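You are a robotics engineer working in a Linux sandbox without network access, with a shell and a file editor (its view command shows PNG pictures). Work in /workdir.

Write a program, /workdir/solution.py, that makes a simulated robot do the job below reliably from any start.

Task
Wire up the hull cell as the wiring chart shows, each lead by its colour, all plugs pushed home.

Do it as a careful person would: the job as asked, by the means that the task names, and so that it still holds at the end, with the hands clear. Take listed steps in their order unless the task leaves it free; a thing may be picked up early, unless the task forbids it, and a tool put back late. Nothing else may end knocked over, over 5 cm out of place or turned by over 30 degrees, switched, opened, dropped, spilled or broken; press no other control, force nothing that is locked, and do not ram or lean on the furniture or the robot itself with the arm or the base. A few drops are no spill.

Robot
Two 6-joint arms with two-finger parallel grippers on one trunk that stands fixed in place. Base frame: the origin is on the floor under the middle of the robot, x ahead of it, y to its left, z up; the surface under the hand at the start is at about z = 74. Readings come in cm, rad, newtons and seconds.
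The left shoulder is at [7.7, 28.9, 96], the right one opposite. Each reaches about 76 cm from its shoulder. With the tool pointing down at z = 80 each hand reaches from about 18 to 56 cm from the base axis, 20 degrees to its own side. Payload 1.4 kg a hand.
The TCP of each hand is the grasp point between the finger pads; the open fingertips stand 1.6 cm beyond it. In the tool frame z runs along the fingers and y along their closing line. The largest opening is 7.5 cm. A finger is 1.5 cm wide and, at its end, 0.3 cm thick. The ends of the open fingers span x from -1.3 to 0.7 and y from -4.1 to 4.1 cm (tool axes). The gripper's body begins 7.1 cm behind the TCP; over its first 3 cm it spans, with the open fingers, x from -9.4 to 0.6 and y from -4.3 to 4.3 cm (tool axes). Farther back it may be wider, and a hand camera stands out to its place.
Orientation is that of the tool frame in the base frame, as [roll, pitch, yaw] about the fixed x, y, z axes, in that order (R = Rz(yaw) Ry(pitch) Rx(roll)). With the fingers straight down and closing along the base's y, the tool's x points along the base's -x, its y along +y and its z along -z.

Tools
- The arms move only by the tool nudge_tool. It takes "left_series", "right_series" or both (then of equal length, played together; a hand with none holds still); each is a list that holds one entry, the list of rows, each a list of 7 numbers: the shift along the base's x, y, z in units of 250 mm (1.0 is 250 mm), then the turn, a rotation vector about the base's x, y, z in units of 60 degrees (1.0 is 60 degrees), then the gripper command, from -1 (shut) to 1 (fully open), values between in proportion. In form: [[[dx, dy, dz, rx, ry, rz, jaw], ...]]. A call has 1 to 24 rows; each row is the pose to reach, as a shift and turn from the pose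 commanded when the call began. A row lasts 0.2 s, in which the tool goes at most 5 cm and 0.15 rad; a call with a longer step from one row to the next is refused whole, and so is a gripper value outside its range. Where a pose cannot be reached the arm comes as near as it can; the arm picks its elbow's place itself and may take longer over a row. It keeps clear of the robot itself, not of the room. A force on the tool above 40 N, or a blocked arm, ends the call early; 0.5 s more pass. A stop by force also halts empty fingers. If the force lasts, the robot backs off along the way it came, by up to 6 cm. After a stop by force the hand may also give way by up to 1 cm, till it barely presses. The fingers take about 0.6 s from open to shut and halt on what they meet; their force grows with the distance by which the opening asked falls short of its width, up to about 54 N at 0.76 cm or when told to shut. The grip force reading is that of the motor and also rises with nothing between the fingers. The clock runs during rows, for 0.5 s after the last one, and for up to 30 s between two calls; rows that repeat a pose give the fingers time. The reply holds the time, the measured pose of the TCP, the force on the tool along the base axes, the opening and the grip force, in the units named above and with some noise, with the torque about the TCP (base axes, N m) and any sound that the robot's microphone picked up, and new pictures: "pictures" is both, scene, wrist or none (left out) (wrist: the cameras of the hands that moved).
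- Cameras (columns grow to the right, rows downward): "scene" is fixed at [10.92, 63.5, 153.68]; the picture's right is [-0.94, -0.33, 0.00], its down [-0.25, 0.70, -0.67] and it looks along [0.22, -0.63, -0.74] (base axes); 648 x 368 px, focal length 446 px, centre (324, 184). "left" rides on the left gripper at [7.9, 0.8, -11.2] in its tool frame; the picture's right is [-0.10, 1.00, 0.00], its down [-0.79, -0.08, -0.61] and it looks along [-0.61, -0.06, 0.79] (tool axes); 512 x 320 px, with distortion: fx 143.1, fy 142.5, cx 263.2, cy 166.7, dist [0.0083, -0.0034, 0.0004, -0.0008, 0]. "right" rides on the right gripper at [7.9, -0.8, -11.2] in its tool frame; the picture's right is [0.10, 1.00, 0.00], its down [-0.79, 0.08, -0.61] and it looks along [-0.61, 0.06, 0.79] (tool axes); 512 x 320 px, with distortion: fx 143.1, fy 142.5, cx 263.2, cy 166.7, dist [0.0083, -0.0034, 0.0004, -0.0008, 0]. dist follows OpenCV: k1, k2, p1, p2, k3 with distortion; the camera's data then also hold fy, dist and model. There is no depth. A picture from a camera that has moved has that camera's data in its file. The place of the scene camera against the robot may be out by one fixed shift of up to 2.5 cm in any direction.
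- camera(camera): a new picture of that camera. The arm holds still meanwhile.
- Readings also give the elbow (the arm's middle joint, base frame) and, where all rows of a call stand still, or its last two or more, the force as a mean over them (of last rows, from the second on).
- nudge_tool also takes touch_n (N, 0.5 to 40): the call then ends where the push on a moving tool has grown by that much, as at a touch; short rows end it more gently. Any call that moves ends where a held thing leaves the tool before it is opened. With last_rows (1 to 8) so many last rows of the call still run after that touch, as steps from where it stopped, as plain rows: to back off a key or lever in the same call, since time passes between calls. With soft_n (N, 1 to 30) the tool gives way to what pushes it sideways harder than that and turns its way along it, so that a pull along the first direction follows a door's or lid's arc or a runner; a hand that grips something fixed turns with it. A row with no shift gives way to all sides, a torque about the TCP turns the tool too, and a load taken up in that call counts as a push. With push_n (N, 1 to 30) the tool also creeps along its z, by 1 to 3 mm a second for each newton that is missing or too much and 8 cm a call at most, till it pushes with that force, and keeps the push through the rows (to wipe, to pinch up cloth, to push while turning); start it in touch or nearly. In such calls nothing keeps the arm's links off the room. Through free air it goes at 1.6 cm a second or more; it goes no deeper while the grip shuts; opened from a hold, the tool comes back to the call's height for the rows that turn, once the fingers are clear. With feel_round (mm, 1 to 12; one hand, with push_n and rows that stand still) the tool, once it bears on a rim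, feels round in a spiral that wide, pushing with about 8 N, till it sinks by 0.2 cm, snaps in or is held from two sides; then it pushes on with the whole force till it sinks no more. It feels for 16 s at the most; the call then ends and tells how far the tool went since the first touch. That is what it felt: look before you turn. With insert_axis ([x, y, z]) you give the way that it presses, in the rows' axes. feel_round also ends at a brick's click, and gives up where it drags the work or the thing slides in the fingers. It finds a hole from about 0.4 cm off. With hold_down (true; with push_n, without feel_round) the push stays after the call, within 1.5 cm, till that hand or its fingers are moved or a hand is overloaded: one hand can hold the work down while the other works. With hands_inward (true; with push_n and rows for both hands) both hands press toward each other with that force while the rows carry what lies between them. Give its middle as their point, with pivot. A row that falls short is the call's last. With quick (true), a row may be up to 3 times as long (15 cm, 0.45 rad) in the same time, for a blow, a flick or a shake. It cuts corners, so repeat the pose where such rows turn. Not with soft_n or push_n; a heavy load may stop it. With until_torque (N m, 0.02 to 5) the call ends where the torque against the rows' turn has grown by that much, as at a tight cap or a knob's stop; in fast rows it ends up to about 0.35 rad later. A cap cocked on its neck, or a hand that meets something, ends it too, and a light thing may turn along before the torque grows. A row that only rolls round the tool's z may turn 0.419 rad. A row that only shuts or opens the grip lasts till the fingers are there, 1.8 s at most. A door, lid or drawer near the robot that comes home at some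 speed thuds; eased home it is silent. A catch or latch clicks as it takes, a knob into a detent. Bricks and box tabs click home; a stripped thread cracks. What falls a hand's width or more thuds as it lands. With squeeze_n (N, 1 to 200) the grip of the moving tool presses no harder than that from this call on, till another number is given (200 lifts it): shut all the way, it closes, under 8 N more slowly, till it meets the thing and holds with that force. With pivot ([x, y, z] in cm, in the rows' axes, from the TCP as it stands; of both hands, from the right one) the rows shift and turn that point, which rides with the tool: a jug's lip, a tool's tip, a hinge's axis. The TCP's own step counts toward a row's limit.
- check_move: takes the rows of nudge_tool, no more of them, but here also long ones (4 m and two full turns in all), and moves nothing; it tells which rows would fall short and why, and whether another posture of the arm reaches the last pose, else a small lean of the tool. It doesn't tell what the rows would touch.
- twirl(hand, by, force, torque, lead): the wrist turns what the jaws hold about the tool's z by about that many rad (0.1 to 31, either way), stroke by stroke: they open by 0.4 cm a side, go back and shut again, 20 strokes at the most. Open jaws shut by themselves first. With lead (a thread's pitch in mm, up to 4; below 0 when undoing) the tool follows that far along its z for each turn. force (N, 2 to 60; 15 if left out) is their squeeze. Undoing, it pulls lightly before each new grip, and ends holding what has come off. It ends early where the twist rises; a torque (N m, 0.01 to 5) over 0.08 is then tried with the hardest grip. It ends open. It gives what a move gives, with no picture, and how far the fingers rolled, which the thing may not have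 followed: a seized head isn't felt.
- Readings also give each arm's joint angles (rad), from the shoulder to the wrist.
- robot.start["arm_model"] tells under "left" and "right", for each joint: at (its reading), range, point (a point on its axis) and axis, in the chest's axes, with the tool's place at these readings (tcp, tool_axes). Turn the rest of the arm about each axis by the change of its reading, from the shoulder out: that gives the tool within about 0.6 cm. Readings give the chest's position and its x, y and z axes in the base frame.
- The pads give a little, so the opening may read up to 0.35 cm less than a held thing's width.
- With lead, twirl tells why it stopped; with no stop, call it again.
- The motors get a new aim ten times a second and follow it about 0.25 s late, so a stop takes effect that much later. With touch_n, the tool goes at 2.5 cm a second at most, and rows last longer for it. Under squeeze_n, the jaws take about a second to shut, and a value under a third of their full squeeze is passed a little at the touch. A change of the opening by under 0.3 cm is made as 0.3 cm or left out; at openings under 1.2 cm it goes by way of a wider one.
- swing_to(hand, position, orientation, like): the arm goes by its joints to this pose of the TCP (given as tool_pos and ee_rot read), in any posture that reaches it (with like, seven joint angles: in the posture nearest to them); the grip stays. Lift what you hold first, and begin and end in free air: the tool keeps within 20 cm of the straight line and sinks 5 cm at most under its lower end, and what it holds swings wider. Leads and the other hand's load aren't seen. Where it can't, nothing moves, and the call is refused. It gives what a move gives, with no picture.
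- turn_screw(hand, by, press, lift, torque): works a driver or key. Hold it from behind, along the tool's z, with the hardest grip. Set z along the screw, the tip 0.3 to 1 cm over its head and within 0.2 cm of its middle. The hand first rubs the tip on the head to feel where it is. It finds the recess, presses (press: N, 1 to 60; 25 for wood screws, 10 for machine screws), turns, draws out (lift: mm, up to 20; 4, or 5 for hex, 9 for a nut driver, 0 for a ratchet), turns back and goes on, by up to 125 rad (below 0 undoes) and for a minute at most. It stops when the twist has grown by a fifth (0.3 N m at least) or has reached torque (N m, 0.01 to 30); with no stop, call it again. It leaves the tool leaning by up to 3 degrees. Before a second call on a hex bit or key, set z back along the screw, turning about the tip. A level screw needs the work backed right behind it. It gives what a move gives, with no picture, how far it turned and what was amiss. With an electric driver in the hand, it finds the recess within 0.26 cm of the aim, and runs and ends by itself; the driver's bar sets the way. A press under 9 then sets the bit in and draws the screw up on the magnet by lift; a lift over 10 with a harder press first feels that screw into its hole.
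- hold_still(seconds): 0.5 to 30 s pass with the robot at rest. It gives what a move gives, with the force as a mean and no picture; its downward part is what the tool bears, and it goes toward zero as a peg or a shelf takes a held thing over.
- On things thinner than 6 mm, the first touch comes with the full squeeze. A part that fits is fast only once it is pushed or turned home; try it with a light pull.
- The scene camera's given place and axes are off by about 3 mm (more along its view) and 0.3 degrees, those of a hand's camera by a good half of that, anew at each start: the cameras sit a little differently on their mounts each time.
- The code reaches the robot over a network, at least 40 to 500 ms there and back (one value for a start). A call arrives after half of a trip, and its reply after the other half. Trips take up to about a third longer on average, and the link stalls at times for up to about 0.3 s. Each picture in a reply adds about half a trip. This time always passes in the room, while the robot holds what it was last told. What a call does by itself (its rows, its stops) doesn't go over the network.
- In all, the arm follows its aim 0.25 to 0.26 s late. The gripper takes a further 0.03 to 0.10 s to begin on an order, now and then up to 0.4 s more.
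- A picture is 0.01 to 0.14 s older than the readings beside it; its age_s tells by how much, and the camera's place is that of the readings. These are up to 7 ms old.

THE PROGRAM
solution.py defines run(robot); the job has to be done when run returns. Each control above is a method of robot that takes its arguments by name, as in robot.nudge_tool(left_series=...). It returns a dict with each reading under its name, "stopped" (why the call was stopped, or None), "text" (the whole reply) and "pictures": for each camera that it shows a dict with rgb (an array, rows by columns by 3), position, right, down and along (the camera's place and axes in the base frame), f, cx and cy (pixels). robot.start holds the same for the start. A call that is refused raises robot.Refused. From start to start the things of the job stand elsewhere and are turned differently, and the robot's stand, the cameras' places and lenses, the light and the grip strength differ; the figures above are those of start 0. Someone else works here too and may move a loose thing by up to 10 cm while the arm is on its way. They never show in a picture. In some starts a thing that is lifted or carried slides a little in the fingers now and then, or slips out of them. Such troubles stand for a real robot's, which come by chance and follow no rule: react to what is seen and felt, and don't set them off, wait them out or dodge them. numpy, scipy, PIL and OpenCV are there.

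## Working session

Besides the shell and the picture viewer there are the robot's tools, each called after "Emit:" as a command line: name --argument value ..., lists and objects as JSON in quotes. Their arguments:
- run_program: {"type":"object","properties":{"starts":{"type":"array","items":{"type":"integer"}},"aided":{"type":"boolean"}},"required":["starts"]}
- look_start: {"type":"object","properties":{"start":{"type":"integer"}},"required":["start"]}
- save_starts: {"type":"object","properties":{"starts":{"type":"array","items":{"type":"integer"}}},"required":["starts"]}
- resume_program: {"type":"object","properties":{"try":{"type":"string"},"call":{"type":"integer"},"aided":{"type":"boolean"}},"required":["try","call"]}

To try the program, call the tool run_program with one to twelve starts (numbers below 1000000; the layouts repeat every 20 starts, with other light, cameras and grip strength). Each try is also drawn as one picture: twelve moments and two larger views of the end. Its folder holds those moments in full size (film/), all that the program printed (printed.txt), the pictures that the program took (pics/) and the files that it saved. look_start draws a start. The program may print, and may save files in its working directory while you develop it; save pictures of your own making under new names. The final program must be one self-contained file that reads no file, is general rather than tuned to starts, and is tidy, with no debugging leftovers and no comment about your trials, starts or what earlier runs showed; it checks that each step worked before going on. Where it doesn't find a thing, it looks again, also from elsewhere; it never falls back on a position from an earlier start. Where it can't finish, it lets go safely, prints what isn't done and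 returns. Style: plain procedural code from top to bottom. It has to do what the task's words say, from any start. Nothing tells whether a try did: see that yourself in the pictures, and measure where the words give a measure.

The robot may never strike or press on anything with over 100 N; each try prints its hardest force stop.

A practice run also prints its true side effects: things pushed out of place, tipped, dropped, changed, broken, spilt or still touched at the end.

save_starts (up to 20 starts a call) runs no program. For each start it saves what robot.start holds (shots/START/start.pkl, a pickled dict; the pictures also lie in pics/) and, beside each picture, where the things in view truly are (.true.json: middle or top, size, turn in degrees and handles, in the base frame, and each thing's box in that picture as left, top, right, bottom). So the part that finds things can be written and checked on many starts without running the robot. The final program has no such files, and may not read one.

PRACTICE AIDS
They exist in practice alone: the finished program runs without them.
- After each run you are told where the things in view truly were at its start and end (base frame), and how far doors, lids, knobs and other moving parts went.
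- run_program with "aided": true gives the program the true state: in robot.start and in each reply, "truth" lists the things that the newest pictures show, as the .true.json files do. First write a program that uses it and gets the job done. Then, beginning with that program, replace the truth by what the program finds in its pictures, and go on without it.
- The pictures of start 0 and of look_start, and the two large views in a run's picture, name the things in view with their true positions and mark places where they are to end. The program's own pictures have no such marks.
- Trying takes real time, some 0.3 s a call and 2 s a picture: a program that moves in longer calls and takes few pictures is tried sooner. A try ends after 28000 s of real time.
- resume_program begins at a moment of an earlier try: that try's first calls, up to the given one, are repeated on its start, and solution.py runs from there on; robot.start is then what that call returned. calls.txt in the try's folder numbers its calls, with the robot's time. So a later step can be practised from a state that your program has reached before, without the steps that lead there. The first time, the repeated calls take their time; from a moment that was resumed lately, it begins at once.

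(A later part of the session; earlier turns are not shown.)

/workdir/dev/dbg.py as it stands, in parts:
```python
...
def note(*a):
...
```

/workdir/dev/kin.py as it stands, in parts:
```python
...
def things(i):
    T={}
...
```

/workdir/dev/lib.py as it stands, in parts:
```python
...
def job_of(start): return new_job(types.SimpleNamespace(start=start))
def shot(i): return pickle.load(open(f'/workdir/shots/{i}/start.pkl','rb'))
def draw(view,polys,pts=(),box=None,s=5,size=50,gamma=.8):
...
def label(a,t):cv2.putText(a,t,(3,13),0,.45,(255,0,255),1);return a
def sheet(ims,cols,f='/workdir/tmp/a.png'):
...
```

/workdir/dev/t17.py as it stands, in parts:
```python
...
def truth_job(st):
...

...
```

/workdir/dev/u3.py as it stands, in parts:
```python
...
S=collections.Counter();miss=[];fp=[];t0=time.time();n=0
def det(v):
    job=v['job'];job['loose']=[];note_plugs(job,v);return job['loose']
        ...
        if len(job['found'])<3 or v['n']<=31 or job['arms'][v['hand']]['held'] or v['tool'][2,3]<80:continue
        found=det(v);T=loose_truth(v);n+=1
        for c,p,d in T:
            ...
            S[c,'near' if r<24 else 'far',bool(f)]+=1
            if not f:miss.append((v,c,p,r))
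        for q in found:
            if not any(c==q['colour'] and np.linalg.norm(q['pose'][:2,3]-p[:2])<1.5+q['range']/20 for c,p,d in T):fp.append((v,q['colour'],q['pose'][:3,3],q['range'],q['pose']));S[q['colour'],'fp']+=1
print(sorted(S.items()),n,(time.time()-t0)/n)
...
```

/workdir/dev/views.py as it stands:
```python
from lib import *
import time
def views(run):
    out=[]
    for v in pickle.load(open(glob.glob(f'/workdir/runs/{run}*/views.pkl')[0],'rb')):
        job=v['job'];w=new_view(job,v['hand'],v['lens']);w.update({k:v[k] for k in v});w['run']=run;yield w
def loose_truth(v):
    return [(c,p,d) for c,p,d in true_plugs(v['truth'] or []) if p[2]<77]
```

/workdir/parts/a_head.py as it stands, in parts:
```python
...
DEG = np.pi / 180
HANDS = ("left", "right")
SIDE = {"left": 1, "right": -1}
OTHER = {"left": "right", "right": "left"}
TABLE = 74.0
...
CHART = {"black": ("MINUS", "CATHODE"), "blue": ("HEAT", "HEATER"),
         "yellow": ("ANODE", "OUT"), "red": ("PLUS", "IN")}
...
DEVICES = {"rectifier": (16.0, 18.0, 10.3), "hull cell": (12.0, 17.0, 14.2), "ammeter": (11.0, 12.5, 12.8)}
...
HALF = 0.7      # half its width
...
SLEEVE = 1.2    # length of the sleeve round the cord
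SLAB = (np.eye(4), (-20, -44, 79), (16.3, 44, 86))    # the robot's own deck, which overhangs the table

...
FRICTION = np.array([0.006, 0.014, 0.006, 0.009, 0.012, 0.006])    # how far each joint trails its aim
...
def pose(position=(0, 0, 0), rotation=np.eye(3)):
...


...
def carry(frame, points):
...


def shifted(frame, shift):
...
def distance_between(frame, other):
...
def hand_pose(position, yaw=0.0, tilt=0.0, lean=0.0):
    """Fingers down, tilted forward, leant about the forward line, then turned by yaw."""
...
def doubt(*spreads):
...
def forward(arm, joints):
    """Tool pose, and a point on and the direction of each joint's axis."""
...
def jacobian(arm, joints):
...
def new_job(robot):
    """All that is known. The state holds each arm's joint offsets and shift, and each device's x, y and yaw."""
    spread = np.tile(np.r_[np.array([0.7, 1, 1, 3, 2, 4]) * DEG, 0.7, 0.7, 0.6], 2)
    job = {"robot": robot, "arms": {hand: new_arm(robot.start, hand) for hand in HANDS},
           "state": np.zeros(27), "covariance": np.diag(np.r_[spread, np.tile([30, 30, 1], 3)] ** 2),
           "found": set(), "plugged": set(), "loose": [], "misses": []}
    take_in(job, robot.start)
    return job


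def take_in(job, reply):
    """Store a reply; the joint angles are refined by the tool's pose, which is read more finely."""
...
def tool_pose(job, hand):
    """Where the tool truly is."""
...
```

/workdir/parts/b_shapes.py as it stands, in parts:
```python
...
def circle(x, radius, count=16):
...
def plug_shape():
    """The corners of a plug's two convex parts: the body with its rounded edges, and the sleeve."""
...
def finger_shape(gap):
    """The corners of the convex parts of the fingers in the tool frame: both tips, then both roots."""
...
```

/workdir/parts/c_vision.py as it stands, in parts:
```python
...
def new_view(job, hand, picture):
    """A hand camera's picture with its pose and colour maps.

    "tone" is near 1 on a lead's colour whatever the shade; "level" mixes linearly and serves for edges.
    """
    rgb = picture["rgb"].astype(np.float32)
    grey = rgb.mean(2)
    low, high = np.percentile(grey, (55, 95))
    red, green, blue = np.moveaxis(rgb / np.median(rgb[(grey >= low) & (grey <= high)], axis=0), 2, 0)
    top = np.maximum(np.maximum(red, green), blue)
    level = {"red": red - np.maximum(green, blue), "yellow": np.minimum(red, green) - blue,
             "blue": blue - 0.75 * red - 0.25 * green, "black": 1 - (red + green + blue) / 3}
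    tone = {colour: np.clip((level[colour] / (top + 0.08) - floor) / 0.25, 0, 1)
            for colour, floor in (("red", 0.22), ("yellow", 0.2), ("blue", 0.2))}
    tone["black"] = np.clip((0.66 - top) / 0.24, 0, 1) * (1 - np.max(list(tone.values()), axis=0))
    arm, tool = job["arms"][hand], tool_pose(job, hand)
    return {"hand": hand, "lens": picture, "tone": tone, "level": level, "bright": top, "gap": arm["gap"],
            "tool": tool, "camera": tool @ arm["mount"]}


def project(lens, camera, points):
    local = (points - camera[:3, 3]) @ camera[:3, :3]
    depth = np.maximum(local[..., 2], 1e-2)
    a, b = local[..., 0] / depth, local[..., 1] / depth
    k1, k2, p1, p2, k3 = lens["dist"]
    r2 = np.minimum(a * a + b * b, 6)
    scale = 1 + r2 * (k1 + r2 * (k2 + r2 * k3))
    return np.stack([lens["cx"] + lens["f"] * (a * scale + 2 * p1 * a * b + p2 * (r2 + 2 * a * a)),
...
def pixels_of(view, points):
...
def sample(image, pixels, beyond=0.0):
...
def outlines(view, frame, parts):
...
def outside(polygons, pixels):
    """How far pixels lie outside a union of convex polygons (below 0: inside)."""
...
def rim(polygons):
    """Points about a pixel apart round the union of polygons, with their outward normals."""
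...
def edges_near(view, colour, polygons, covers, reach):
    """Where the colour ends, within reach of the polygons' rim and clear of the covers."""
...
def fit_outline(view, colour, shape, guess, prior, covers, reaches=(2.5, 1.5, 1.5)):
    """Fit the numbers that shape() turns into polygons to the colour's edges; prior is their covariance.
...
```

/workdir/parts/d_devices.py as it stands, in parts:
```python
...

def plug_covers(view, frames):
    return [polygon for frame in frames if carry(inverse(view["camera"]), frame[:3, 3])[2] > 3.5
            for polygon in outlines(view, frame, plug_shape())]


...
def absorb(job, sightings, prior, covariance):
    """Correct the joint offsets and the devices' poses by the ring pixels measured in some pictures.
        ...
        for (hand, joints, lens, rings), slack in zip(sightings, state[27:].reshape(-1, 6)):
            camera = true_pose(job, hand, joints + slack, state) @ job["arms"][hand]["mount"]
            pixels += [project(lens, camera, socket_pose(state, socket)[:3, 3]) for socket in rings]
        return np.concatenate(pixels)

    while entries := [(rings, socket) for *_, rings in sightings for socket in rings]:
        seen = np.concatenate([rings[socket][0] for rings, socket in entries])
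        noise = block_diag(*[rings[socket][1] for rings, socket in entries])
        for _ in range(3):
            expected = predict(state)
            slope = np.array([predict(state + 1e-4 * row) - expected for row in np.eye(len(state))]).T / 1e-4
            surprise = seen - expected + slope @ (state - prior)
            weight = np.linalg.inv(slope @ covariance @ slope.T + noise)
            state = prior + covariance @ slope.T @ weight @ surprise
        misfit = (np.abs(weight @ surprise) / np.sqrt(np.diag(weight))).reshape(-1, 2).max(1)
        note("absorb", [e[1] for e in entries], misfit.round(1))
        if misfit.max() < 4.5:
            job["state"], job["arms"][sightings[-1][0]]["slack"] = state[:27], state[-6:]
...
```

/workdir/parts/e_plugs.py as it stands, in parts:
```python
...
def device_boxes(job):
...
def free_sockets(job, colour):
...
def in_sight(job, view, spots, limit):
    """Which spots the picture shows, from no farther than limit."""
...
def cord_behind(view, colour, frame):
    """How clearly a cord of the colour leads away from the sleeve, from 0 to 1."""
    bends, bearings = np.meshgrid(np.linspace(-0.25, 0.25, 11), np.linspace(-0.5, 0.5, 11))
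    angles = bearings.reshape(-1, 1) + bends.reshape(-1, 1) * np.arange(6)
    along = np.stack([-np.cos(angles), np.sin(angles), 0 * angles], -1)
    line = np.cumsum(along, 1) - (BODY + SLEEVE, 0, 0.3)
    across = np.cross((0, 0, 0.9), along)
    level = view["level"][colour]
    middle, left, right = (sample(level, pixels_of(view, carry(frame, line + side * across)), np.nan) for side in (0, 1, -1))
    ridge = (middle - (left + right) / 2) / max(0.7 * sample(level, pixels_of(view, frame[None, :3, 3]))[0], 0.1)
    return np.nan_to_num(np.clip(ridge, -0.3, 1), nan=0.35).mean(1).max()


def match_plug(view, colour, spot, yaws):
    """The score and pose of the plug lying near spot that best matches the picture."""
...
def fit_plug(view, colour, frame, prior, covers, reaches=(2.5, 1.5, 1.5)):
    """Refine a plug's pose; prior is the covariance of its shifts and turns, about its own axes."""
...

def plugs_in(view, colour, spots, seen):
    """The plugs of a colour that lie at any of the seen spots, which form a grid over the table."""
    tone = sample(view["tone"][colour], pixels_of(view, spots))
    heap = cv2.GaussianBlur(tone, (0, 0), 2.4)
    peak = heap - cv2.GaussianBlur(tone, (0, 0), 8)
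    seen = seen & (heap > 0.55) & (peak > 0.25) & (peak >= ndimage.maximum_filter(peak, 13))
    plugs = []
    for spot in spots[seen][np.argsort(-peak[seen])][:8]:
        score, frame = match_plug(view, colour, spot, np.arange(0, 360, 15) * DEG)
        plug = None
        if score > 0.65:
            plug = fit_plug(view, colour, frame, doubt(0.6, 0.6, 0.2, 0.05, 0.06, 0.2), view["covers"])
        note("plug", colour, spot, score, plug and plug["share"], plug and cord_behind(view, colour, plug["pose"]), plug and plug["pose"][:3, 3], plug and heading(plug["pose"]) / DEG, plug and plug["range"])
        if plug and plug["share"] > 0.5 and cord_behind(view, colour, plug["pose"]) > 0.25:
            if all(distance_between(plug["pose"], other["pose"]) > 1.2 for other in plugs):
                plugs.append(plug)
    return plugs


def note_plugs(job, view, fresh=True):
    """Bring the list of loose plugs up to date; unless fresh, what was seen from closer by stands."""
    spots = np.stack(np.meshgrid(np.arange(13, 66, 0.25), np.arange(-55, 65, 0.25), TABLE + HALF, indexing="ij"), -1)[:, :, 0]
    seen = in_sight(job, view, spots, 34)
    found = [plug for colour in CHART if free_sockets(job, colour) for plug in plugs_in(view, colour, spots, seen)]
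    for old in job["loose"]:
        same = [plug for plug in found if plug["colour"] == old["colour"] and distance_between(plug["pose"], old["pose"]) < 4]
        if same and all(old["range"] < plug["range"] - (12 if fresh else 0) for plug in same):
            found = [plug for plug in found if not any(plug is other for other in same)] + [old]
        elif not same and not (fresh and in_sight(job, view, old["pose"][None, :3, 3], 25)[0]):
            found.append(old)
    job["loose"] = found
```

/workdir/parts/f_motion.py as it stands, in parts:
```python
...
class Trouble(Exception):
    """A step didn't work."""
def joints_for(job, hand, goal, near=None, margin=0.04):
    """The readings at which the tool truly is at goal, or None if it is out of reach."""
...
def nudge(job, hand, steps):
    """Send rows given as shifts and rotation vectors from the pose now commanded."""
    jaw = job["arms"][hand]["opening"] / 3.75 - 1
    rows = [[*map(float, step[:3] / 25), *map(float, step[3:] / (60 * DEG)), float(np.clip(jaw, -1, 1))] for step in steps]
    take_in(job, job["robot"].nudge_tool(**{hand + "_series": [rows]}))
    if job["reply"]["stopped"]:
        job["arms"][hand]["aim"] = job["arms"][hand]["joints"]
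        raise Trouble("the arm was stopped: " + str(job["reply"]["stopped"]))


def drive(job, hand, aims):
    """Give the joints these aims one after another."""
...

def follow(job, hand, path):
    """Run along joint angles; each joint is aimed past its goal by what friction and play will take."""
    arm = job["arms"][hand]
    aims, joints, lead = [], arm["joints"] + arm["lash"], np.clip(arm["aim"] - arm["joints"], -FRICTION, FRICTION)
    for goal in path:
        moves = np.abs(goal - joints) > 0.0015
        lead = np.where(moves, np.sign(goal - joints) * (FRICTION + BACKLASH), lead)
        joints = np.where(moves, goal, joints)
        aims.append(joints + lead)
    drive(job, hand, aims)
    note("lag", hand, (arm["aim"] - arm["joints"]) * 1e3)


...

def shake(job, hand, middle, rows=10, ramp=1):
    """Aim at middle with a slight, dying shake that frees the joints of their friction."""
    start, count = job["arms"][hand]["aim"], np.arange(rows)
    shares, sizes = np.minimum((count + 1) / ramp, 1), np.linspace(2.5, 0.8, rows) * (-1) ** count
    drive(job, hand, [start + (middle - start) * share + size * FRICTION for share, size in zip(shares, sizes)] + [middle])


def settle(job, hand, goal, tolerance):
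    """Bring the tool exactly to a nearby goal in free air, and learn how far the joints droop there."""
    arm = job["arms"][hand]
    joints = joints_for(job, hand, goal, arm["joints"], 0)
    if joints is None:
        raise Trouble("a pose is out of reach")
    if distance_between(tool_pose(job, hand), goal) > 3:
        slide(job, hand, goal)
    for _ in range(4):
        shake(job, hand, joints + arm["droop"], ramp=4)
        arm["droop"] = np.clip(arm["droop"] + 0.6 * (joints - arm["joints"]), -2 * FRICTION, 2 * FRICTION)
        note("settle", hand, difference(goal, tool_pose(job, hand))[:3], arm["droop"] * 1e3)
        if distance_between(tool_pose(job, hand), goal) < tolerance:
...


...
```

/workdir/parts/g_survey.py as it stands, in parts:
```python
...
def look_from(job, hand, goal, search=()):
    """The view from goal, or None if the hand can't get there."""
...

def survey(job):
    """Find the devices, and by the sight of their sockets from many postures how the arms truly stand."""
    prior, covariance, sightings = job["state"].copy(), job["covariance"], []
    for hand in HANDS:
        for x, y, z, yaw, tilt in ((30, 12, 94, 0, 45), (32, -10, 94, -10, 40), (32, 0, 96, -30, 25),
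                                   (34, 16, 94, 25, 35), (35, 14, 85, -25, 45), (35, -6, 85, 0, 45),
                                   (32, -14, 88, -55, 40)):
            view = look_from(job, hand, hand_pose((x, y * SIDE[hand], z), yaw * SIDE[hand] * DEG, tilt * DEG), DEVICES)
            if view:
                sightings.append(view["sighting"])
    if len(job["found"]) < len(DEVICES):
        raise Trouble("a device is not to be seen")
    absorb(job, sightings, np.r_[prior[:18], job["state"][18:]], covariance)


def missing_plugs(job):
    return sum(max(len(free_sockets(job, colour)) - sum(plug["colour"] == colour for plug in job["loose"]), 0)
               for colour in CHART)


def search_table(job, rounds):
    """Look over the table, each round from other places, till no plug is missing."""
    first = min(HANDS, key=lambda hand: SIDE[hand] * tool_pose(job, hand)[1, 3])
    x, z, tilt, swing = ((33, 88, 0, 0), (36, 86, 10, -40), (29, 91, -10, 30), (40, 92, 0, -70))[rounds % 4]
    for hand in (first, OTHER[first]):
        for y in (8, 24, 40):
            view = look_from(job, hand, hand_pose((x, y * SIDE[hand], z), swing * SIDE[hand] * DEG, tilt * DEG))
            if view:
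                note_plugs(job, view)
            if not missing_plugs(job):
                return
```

```bash
cd /workdir/dev && cat > u8.py <<'E'
from t17 import *
ims=[]
COL={'red':(0,0,220),'blue':(220,60,0),'yellow':(0,190,220),'black':(0,0,0)}
for st in range(20):
    job,plugs=truth_job(st);a=np.full((130,300,3),255,np.uint8);s=2.4
    P=lambda p:(int((62-p[1])*s),int((66-p[0])*s))
    cv2.line(a,P((16.3,62)),P((16.3,-62)),(180,180,180))
    for f,lo,hi in device_boxes(job):
        cv2.polylines(a,[np.array([P(carry(f,(x,y,0))) for x,y in((0,lo[1]),(0,hi[1]),(hi[0],hi[1]),(hi[0],lo[1]))])],True,(90,90,90))
    for t in things(st):
        if 'specimen' in t['name']:cv2.circle(a,P(t['centre']),4,(0,150,0))
    for c in COL:
        q=[p['pose'] for p in plugs if p['colour']==c]
        for f in q:cv2.line(a,P(carry(f,(-1.6,0,0))),P(carry(f,(2,0,0))),COL[c],3)
        if len(q)==2:cv2.line(a,P(carry(q[0],(-3,0,0))),P(carry(q[1],(-3,0,0))),COL[c],1)
    a[0]=a[:,0]=0;ims.append(label(a,str(st)))
sheet(ims,4)
E
python u8.py
```

```text
(no output)
```

View /workdir/tmp/a.png

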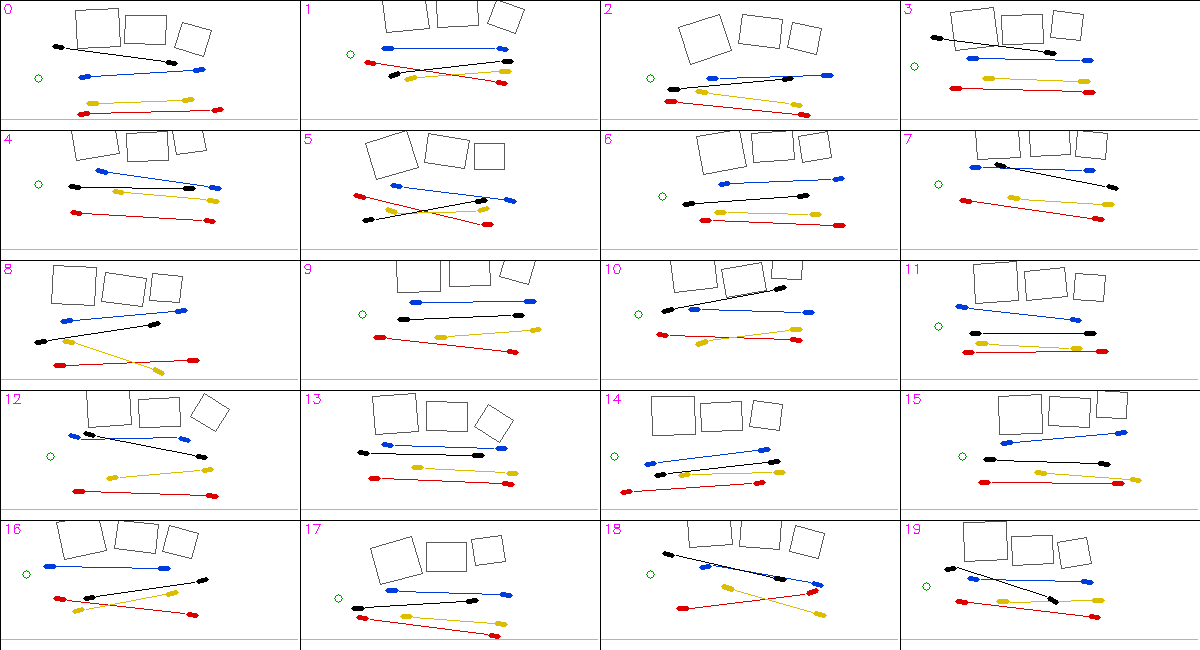

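```bash
cd /workdir/dev && cat > u9.py <<'E'
from views import *
job=job_of(shot(3));np.set_printoptions(precision=4)
for h in HANDS:
    arm=job['arms'][h];t,p,a=forward(arm,np.zeros(6));print(h);print(np.c_[p,a]);print(t[:3]);print(arm['low'],arm['high'])
t0=time.time()
for k in range(100):joints_for(job,'left',hand_pose((30+k*.1,20,80),1,.8))
print((time.time()-t0)/100)
np.set_printoptions(precision=2)
for run in ('024_start14','024_start6'):
  R={h:[] for h in HANDS}
  for v in views(run):
    if v['n']>200 or v['gap']<3:continue
    v['tone']['black']=np.clip((0.66-v['bright'])/0.24,0,1)
    def shape(n):return outlines(v,v['tool']@pose((n[0],n[1],0)),finger_shape(v['gap']+n[2])[:2])
    fit=fit_outline(v,'black',shape,np.zeros(3),doubt(.3,.3,.2),outlines(v,v['tool'],finger_shape(v['gap'])[2:]),(4,2.5,1.5))
    if fit and fit[2]>50:R[v['hand']].append(np.r_[fit[0],fit[2],v['gap']])
  for h in HANDS:
    A=np.array(R[h])
    for m in (A[:,4]>7,A[:,4]<7):print(run,h,m.sum(),np.median(A[m],0),A[m].std(0))
E
python u9.py
```

```text
left
[[  6.022   30.0176  91.9      0.       0.      -1.    ]
 [  8.0181  30.0141  95.99     0.0004   1.       0.    ]
 [  8.0266  30.0123 122.388    0.0004   1.       0.    ]
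 [  2.0278  30.0214 146.8835   0.0004   1.       0.    ]
 [ -1.9246  30.0224 154.2832  -1.       0.0004  -0.    ]
 [  2.0246  26.4906 154.2793   0.0004   1.      -0.    ]]
[[  1.       0.      -0.0004   6.416 ]
 [ -0.0004   0.      -1.      13.3907]
 [ -0.       1.       0.     154.2871]]
[-2.5831 -1.5359  0.0349 -1.5359  0.0349 -2.0595] [3.0194 2.0595 3.0543 1.5359 3.1067 2.0595]
right
[[  5.998  -29.9824  91.9      0.       0.       1.    ]
 [  8.0006 -29.984   95.99     0.0003   1.       0.    ]
 [  7.9977 -29.9844 122.391    0.0003   1.       0.    ]
 [  1.9975 -29.9767 146.8915   0.0003   1.      -0.    ]
 [ -1.9554 -29.9829 154.2905   1.      -0.0003   0.0001]
 [  2.0025 -26.4537 154.2889   0.0004   1.       0.0001]]
[[  1.       0.0002   0.0004   6.4076]
 [ -0.0004   0.0001   1.     -13.352 ]
 [  0.0002  -1.       0.0001 154.2823]]
[-2.5831 -1.5359  0.0349 -1.5359  0.0349 -2.0595] [3.0194 2.0595 3.0543 1.5359 3.1067 2.0595]
0.0009806299209594728
024_start14 left 10 [  0.17  -0.27   0.12 108.     7.5 ] [ 0.04  0.01  0.05 10.04  0.  ]
024_start14 left 6 [  0.06  -0.27   0.02 106.5    3.19] [0.03 0.01 0.02 5.47 0.12]
024_start14 right 10 [-0.14 -0.13 -0.04 87.5   7.5 ] [ 0.02  0.    0.02 19.34  0.  ]
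024_start14 right 0 [nan nan nan nan nan] [nan nan nan nan nan]
024_start6 left 10 [  0.01  -0.34   0.05 112.     7.5 ] [ 0.03  0.01  0.03 10.05  0.  ]
024_start6 left 12 [ -0.09  -0.35   0.01 103.     3.24] [ 0.09  0.01  0.05 12.05  0.29]
024_start6 right 10 [  0.17  -0.18  -0.02 111.5    7.5 ] [ 0.03  0.01  0.03 13.54  0.  ]
024_start6 right 8 [  0.11  -0.18  -0.04 109.     3.3 ] [0.02 0.   0.02 7.33 0.22]
numpy/_core/fromnumeric.py:3860: RuntimeWarning: Mean of empty slice.
  return _methods._mean(a, axis=axis, dtype=dtype,
numpy/_core/_methods.py:136: RuntimeWarning: invalid value encountered in divide
  ret = um.true_divide(
numpy/_core/_methods.py:222: RuntimeWarning: Degrees of freedom <= 0 for slice
  ret = _var(a, axis=axis, dtype=dtype, out=out, ddof=ddof,
numpy/_core/_methods.py:180: RuntimeWarning: invalid value encountered in divide
  arrmean = um.true_divide(arrmean, div, out=arrmean,
numpy/_core/_methods.py:211: RuntimeWarning: invalid value encountered in divide
  ret = um.true_divide(
```

```bash
cd /workdir && for r in 024_start14 024_start6; do python - $r <<'E'
import sys,re
L=open(f'runs/{sys.argv[1]}/notes.txt').read().split('\n');out=''
for i,l in enumerate(L):
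    if '* STEP' in l: st=' '.join(l.split()[3:4]+re.findall(r'(?:left|right) \w+',l))
    if '* entered' in l: out+='\n'+st+': '
    if '] push' in l:
        F=re.search(r'F \[(.*?)\]',L[i-1]).group(1).split(',');out+='%s:%.0f/%.0f%s '%(l.split()[2],-float(F[0]),float(F[2]),'*' if 'snap' in L[i-1] else '')
print(out)
E
done
```

```text
black left MINUS: 11:8/-0 13:11/6 15:12/2 17:11/4 19:14/4 21:15/6 23:15/5 26:18/7 29:21/6 
blue left HEAT: 11:5/-1 13:13/6 15:14/5 17:15/6 19:18/8 21:14/8 23:22/12 26:22/12 29:23/11 
blue left HEATER: 11:7/-1 13:10/3 15:11/3 17:14/6 19:15/6* 
blue left HEAT: 11:9/-1 13:11/3 15:13/2 17:14/5 19:15/8 21:16/11 23:19/10 26:17/6 29:23/9* 
black left MINUS: 11:6/1 13:7/2 15:11/7 17:12/5 19:14/6* 
yellow left OUT: 11:8/-1 13:7/1 15:7/2 17:13/4 19:12/8 21:13/10 23:16/10* 
yellow right ANODE: 11:10/0 13:13/1 15:10/6* 
red left IN: 11:9/-1 13:8/2 15:10/4 17:15/6 19:14/7 21:16/11 23:17/11 26:20/10* 

blue right HEATER: 11:9/1 13:9/2 15:13/5 17:10/6* 
black right CATHODE: 11:7/-2 13:9/2 15:12/5 17:12/6 19:12/10 21:17/9 23:16/10* 
blue left HEAT: 11:5/-1 13:12/4 15:13/5 17:14/8 19:16/8* 
black left MINUS: 11:8/0 13:11/3 15:11/5 17:15/6 19:17/8 21:12/7* 
yellow right OUT: 11:10/0 13:11/3 15:15/7 17:13/8 19:13/7 21:16/8 23:13/8 26:16/6* 
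```

```bash
cd /workdir && cp -r parts tmp/parts_024 && python - <<'E'
import re
def sub(f,a,b):
    s=open('parts/'+f).read();assert s.count(a)==1,(f,a,s.count(a));open('parts/'+f,'w').write(s.replace(a,b))
sub('a_head.py','''"found": set(), "plugged": set(), "loose": [], "misses": []}''','''"found": set(), "plugged": set(), "loose": [], "decoys": [], "misses": [],
           "leads": {colour: {"lost at": np.array([30.0, 0.0]), "searches": 0, "shifts": 0} for colour in CHART}}''')
sub('c_vision.py','''    arm, tool = job["arms"][hand], tool_pose(job, hand)
    return {"hand": hand, "lens": picture, "tone": tone, "level": level, "bright": top, "gap": arm["gap"],
            "tool": tool, "camera": tool @ arm["mount"]}
''','''    arm, tool = job["arms"][hand], tool_pose(job, hand)
    return {"hand": hand, "lens": picture, "tone": tone, "level": level, "bright": top, "gap": arm["gap"],
            "green": (green - red) / (top + 0.08), "tool": tool, "camera": tool @ arm["mount"]}


def without_shadows(view):
    """The view with only what is narrow, grey and darker than its surroundings counted as black."""
    ground = cv2.morphologyEx(cv2.GaussianBlur(view["bright"], (0, 0), 1), cv2.MORPH_CLOSE, np.ones((31, 31)))
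    narrow = np.clip((0.8 - view["bright"] / (ground + 1e-3)) / 0.2, 0, 1)
    grey = np.clip((0.22 - cv2.GaussianBlur(view["green"], (0, 0), 1.5)) / 0.1, 0, 1)
    return dict(view, tone=dict(view["tone"], black=view["tone"]["black"] * narrow * grey))
''')
sub('d_devices.py','''def plug_covers(view, frames):''','''def finger_offset(view):
    """How far the fingertips show to one side of where they are expected; None if they don't stand out."""
    parts = finger_shape(view["gap"])
    fit = fit_outline(view, "black", lambda shift: outlines(view, view["tool"] @ pose((*shift, 0)), parts[:2]),
                      np.zeros(2), doubt(0.3, 0.3), outlines(view, view["tool"], parts[2:]), (4, 2.5, 1.5))
    return fit[0][1] if fit and fit[2] > 40 else None


def plug_covers(view, frames):''')
sub('e_plugs.py','''    bends, bearings = np.meshgrid(np.linspace(-0.25, 0.25, 11), np.linspace(-0.5, 0.5, 11))
    angles = bearings.reshape(-1, 1) + bends.reshape(-1, 1) * np.arange(6)
''','''    bends, bearings = np.meshgrid(np.linspace(-0.25, 0.25, 11), np.linspace(-0.5, 0.5, 15))
    angles = bearings.reshape(-1, 1) + bends.reshape(-1, 1) * np.arange(6)
''')
sub('e_plugs.py','''(middle - (left + right) / 2) / max''','''(middle - np.maximum(left, right)) / max''')
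s=open('parts/e_plugs.py').read()
s=s[:s.index('def note_plugs')]+'''def note_plugs(job, view):
    """Bring the list of loose plugs up to date, and return those that the view shows."""
    view = without_shadows(view)
    spots = np.stack(np.meshgrid(np.arange(13, 66, 0.25), np.arange(-60, 65, 0.25), TABLE + HALF, indexing="ij"), -1)[:, :, 0]
    seen = in_sight(job, view, spots, 34)
    found = [plug for colour in CHART if free_sockets(job, colour) for plug in plugs_in(view, colour, spots, seen)
             if plug["range"] < CLOSE or not any(is_same(plug, decoy) for decoy in job["decoys"])]
    job["loose"] = found + [old for old in job["loose"] if not any(is_same(old, plug) for plug in found)
                            and not in_sight(job, view, old["pose"][None, :3, 3], CLOSE)[0]]
    return found


def is_same(plug, other):
    return plug["colour"] == other["colour"] and distance_between(plug["pose"], other["pose"]) < 4


def forget(job, plug):
    job["loose"] = [other for other in job["loose"] if other is not plug]
    job["leads"][plug["colour"]]["lost at"] = plug["pose"][:2, 3]


'''
s=s.replace('''def plugs_in(''','''def best_start(view, colour, frame, shifts, covers):
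    """The plug's pose after whichever of the shifts, in its own axes, lays its outline best round the colour."""
    def score(start):
        points, normals = rim(outlines(view, start, plug_shape()))
        free = outside(covers, points + 2 * normals) > 1
        inner, outer = (sample(view["tone"][colour], (points + step * normals)[free]) for step in (-1.5, 2))
        return (inner - outer).sum() / max(free.sum(), 12)

    return max((frame @ pose(shift) for shift in shifts), key=score)


def plugs_in(''')
open('parts/e_plugs.py','w').write(s)
sub('a_head.py','''SLAB = (''','''CLOSE = 24.0    # from nearer than this a plug is seen well
SLAB = (''')
sub('f_motion.py','''def shake(job, hand, middle, rows=10, ramp=1):
    """Aim at middle with a slight, dying shake that frees the joints of their friction."""
    start, count = job["arms"][hand]["aim"], np.arange(rows)
    shares, sizes = np.minimum((count + 1) / ramp, 1), np.linspace(2.5, 0.8, rows) * (-1) ** count
    drive(job, hand, [start + (middle - start) * share + size * FRICTION for share, size in zip(shares, sizes)] + [middle])
''','''def shake(job, hand, middle, rows, ramp):
    """Aim at middle with a slight, dying shake that frees the joints of their friction.

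    The joints swing against one another, so that the tool itself hardly does.
    """
    arm, count = job["arms"][hand], np.arange(rows)
    slope = jacobian(arm, middle)[1][:3] * [[1], [1], [2]]
    swings = [FRICTION * (first, 1, *rest) for first, *rest in itertools.product((1, -1), repeat=5)]
    swing = min(swings, key=lambda swing: np.linalg.norm(slope @ swing))
    shares, sizes = np.minimum((count + 1) / ramp, 1), np.linspace(3.0, 0.4, rows) * (-1) ** count
    drive(job, hand, [arm["aim"] + (middle - arm["aim"]) * share + size * swing for share, size in zip(shares, sizes)] + [middle])
''')
sub('f_motion.py','''shake(job, hand, joints + arm["droop"], ramp=4)''','''shake(job, hand, joints + arm["droop"], 13, 4)''')
sub('f_motion.py','''    for _ in range(4):
        shake''','''    for _ in range(3):
        shake''')
sub('f_motion.py','''    take_in(job, job["robot"].nudge_tool(**{hand + "_series": [rows]}))
''','''    try:
        take_in(job, job["robot"].nudge_tool(**{hand + "_series": [rows]}))
    except job["robot"].Refused as refusal:
        raise Trouble("a move was refused: " + str(refusal)) from refusal
''')
sub('f_motion.py','''    follow(job, hand, path)
    if distance_between(tool_pose(job, hand), goal) > 3:''','''    follow(job, hand, path)
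    job["arms"][hand]["droop"] *= 0.5
    if distance_between(tool_pose(job, hand), goal) > 3:''')
s=open('parts/g_survey.py').read()
s=s[:s.index('def survey')]+'''def survey(job):
    """Find the devices, and by the sight of their sockets from many postures how the arms truly stand."""
    prior, covariance, sightings = job["state"].copy(), job["covariance"], []
    for hand in HANDS:
        offsets = []
        for x, y, z, yaw, tilt in ((30, 12, 94, 0, 45), (32, -10, 94, -10, 40), (32, 0, 96, -30, 25),
                                   (34, 16, 94, 25, 35), (35, 14, 85, -25, 45), (35, -6, 85, 0, 45),
                                   (32, -14, 88, -55, 40)):
            view = look_from(job, hand, hand_pose((x, y * SIDE[hand], z), yaw * SIDE[hand] * DEG, tilt * DEG), DEVICES)
            if view:
                sightings.append(view["sighting"])
                offsets.append(finger_offset(view))
        offset = np.median([offset for offset in offsets if offset is not None] or [0])
        job["arms"][hand]["mount"] = shifted(job["arms"][hand]["mount"], (0, -offset, 0))
        note("mount", offset, offsets)
    if len(job["found"]) < len(DEVICES):
        raise Trouble("a device is not to be seen")
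    absorb(job, sightings, np.r_[prior[:18], job["state"][18:]], covariance)


def is_missing(job, colour):
    return len(free_sockets(job, colour)) > sum(plug["colour"] == colour for plug in job["loose"])


def hand_for(job, y):
    """The hand to look with at y: the one that is at work, if it reaches so far."""
    hand = min(HANDS, key=lambda hand: tool_pose(job, hand)[2, 3])
    return hand if SIDE[hand] * y > -12 else OTHER[hand]


def search_table(job, colours):
    """Look over the table, each time from other places, till no plug of these colours is missing."""
    lead = job["leads"][colours[0]]
    ahead, z, tilt, swing = ((3, 88, 0, 0), (-2, 88, -10, 30), (7, 86, 10, -40), (8, 90, 0, -70))[lead["searches"] % 4]
    x, stations = np.clip(lead["lost at"][0] + ahead, 27, 42), [8, -8, 24, -24, 40, -40]
    for colour in colours:
        job["leads"][colour]["searches"] += 1
    while stations and any(is_missing(job, colour) for colour in colours):
        y = min(stations, key=lambda y: abs(y - lead["lost at"][1]) + 20 * (hand_for(job, y) != hand_for(job, 0)))
        stations.remove(y)
        hand = hand_for(job, y)
        view = look_from(job, hand, hand_pose((x, y, z), swing * SIDE[hand] * DEG, tilt * DEG))
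        if view:
            note_plugs(job, view)


'''
open('parts/g_survey.py','w').write(s)
E
sed -i 's/^        found=det(v);T=/        found=det(v);v=without_shadows(v);T=/; s/job\[.loose.\]=\[\];note_plugs/job["loose"]=[];job["decoys"]=[];note_plugs/' dev/u3.py; cd dev; python u3.py 024_start14 024_start6
```

```text
[(('black', 'far', False), 5), (('black', 'far', True), 30), (('black', 'fp'), 9), (('black', 'near', False), 24), (('black', 'near', True), 14), (('blue', 'far', False), 3), (('blue', 'far', True), 8), (('blue', 'near', True), 13), (('red', 'far', False), 4), (('red', 'far', True), 19), (('red', 'fp'), 1), (('red', 'near', False), 1), (('red', 'near', True), 10), (('yellow', 'far', True), 20), (('yellow', 'near', True), 75)] 161 0.2348457804377775
```

```bash
cd /workdir/dev && cat > u4.py <<'E'
from views import *
import lib
ims=[]
for run,ns in (('024_start14',(489,220,465)),('024_start6',(143,188,194))):
    for v in views(run):
        if v['n'] in ns:
            print(run,v['n']);T=loose_truth(v);p=[p for c,p,d in T if c=='black'];p=min(p,key=lambda p:np.linalg.norm(p-v['camera'][:3,3]))
            lib.note=lambda *a:print(*[np.round(x,2) if x is not None and not isinstance(x,str) else x for x in a]) if a[1]=='black' and np.linalg.norm(a[2]-p)<3 else 0
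            v['job']['decoys']=[];note_plugs(v['job'],v);w=without_shadows(v);px=pixels_of(v,p).astype(int);box=(px[0]-32,px[1]-32,px[0]+32,px[1]+32)
            s,f=match_plug(w,'black',np.r_[p[:2],74.7],np.arange(0,360,15)*DEG);fit=fit_plug(w,'black',f,doubt(0.6, 0.6, 0.2, 0.05, 0.06, 0.2),v['covers']);P=outlines(v,fit['pose'],plug_shape())
            ims.append(draw(v,P,edges_near(w,'black',P,v['covers'],1.5),box=box,s=3))
            ims.append(draw({'lens':{'rgb':cv2.cvtColor((w['tone']['black']*255).astype(np.uint8),8)}},[],box=box,s=3))
sheet(ims,6)
E
python u4.py | cut -c1-170
```

```text
024_start14 220
plug black [31.  36.  74.7] 0.91 0.72 0.04 [30.84 36.61 74.66] -85.58 17.19
024_start14 465
plug black [33.25  0.75 74.7 ] 0.92 0.83 0.36 [33.57  0.11 74.73] -68.98 26.9
024_start14 489
plug black [33.   1.5 74.7] 1.02 0.37 0.58 [33.13  1.19 74.76] 120.47 16.46
024_start6 143
plug black [35.25 24.5  74.7 ] 0.98 0.88 0.35 [35.23 24.73 74.58] 71.3 16.81
024_start6 188
plug black [34.5  23.75 74.7 ] 0.93 0.7 0.35 [34.81 24.11 74.95] 70.17 16.74
024_start6 194
plug black [34.5  23.25 74.7 ] 0.93 0.71 0.57 [34.92 24.08 74.9 ] 70.01 17.59
```

View /workdir/tmp/a.png

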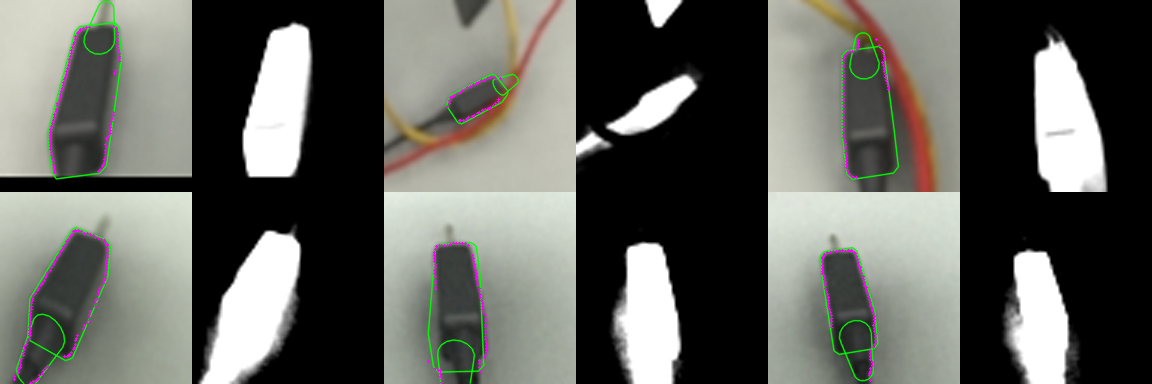

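```bash
cd /workdir && cat > dev/ed.py <<'E'
def sub(f,a,b):
    import glob
    f=glob.glob('/workdir/parts/'+f+'*')[0];s=open(f).read();assert s.count(a)==1,(f,a,s.count(a));open(f,'w').write(s.replace(a,b))
E
cd dev && python - <<'E'
from ed import sub
sub('c','''    ground = cv2.morphologyEx(cv2.GaussianBlur(view["bright"], (0, 0), 1), cv2.MORPH_CLOSE, np.ones((31, 31)))
    narrow = np.clip((0.8 - view["bright"] / (ground + 1e-3)) / 0.2, 0, 1)
''','''    smooth = cv2.GaussianBlur(view["bright"], (0, 0), 1) + 1e-3
    ground, darkest = cv2.morphologyEx(smooth, cv2.MORPH_CLOSE, np.ones((31, 31))), cv2.erode(smooth, np.ones((11, 11)))
    narrow = np.clip((0.8 - view["bright"] / ground) / 0.2, 0, 1)
    narrow *= np.clip((0.55 - (view["bright"] - darkest) / (ground - darkest + 1e-3)) / 0.3, 0, 1)
''')
sub('e','''    return np.nan_to_num(np.clip(ridge, -0.3, 1), nan=0.35).mean(1).max()
''','''    ridge = np.minimum(ridge, 2 * sample(view["tone"][colour], pixels_of(view, carry(frame, line))))
    return np.nan_to_num(np.clip(ridge, -0.3, 1), nan=0.35).mean(1).max()
''')
E
python u4.py | cut -c1-170;cp ../tmp/a.png ../tmp/c.png; python u3.py 024_start14 024_start6
```

```text
024_start14 220
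plug black [30.75 36.75 74.7 ] 0.93 0.9 0.35 [30.83 36.64 74.64] 94.31 17.84
024_start14 465
plug black [33.25  0.75 74.7 ] 0.95 0.89 0.34 [33.57  0.11 74.72] -68.71 27.1
024_start14 489
plug black [33.5   0.25 74.7 ] 0.85 0.71 0.35 [33.64  0.39 74.6 ] -69.15 16.96
024_start6 143
plug black [35.25 24.75 74.7 ] 1.06 0.9 0.35 [35.24 24.74 74.57] 71.45 16.99
024_start6 188
plug black [35.25 25.25 74.7 ] 0.96 0.94 0.45 [34.99 24.56 74.66] 70.64 17.12
024_start6 194
plug black [35.25 25.   74.7 ] 0.99 0.95 0.56 [35.12 24.48 74.64] 70.14 17.9
[(('black', 'far', False), 1), (('black', 'far', True), 34), (('black', 'fp'), 5), (('black', 'near', False), 7), (('black', 'near', True), 31), (('blue', 'far', False), 3), (('blue', 'far', True), 8), (('blue', 'near', True), 13), (('red', 'far', False), 4), (('red', 'far', True), 19), (('red', 'fp'), 1), (('red', 'near', False), 1), (('red', 'near', True), 10), (('yellow', 'far', True), 20), (('yellow', 'near', True), 75)] 161 0.22485005485345116
```

View /workdir/tmp/c.png

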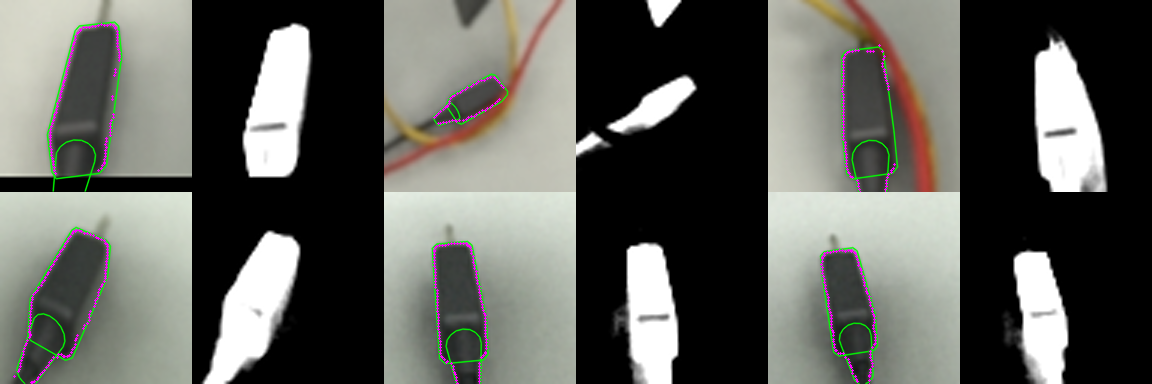

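```bash
cd /workdir/dev && python - <<'E'
s=open('u3.py').read()
s=s.replace("def det(v):","N=[];lib.note=lambda *a:N.append(a) if a[0]=='plug' else 0\ndef why(c,p):return ' '.join('%.2f/%.2f/%.2f'%(a[3],a[4] or 0,a[5] or 0) for a in N if a[1]==c and np.linalg.norm(a[2][:2]-p[:2])<3)\ndef det(v):\n    N.clear()")
s=s.replace("if not f:miss.append((v,c,p,r))","if not f:miss.append((v,c,p,r));print('miss',run[4:],v['n'],c,round(r),why(c,p)) if r<30 else 0")
s=s.replace("S[q['colour'],'fp']+=1","S[q['colour'],'fp']+=1;print('fp',run[4:],v['n'],q['colour'],round(q['range']),q['pose'][:2,3],why(q['colour'],q['pose'][:3,3]))")
open('u3.py','w').write(s)
E
python u3.py 024_start14 024_start6
```

```text
fp start14 46 black 35 [53.48 56.12] 0.81/0.58/0.29
miss start14 270 red 21 0.93/0.91/-0.00
fp start14 270 black 32 [52.17 56.93] 0.80/0.64/0.30
fp start14 272 red 33 [45.26 62.73] 0.86/0.58/0.33
fp start14 446 black 29 [38.94 61.78] 0.85/0.53/0.43
miss start14 458 black 16 1.03/0.40/0.36
miss start14 467 black 26 0.88/0.49/0.20
miss start14 477 black 18 0.86/0.32/0.35
miss start14 481 black 17 0.86/0.21/0.29
miss start14 485 black 17 0.95/0.34/0.04
miss start14 493 black 18 0.89/0.34/-0.02
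miss start14 505 black 18 0.88/0.35/-0.03
miss start14 509 black 18 0.87/0.65/0.24
fp start6 154 black 34 [51.09 35.75] 0.83/0.51/0.25
fp start6 188 black 33 [37.48 42.62] 0.92/0.71/0.38
[(('black', 'far', False), 1), (('black', 'far', True), 34), (('black', 'fp'), 5), (('black', 'near', False), 7), (('black', 'near', True), 31), (('blue', 'far', False), 3), (('blue', 'far', True), 8), (('blue', 'near', True), 13), (('red', 'far', False), 4), (('red', 'far', True), 19), (('red', 'fp'), 1), (('red', 'near', False), 1), (('red', 'near', True), 10), (('yellow', 'far', True), 20), (('yellow', 'near', True), 75)] 161 0.20443695968722705
```

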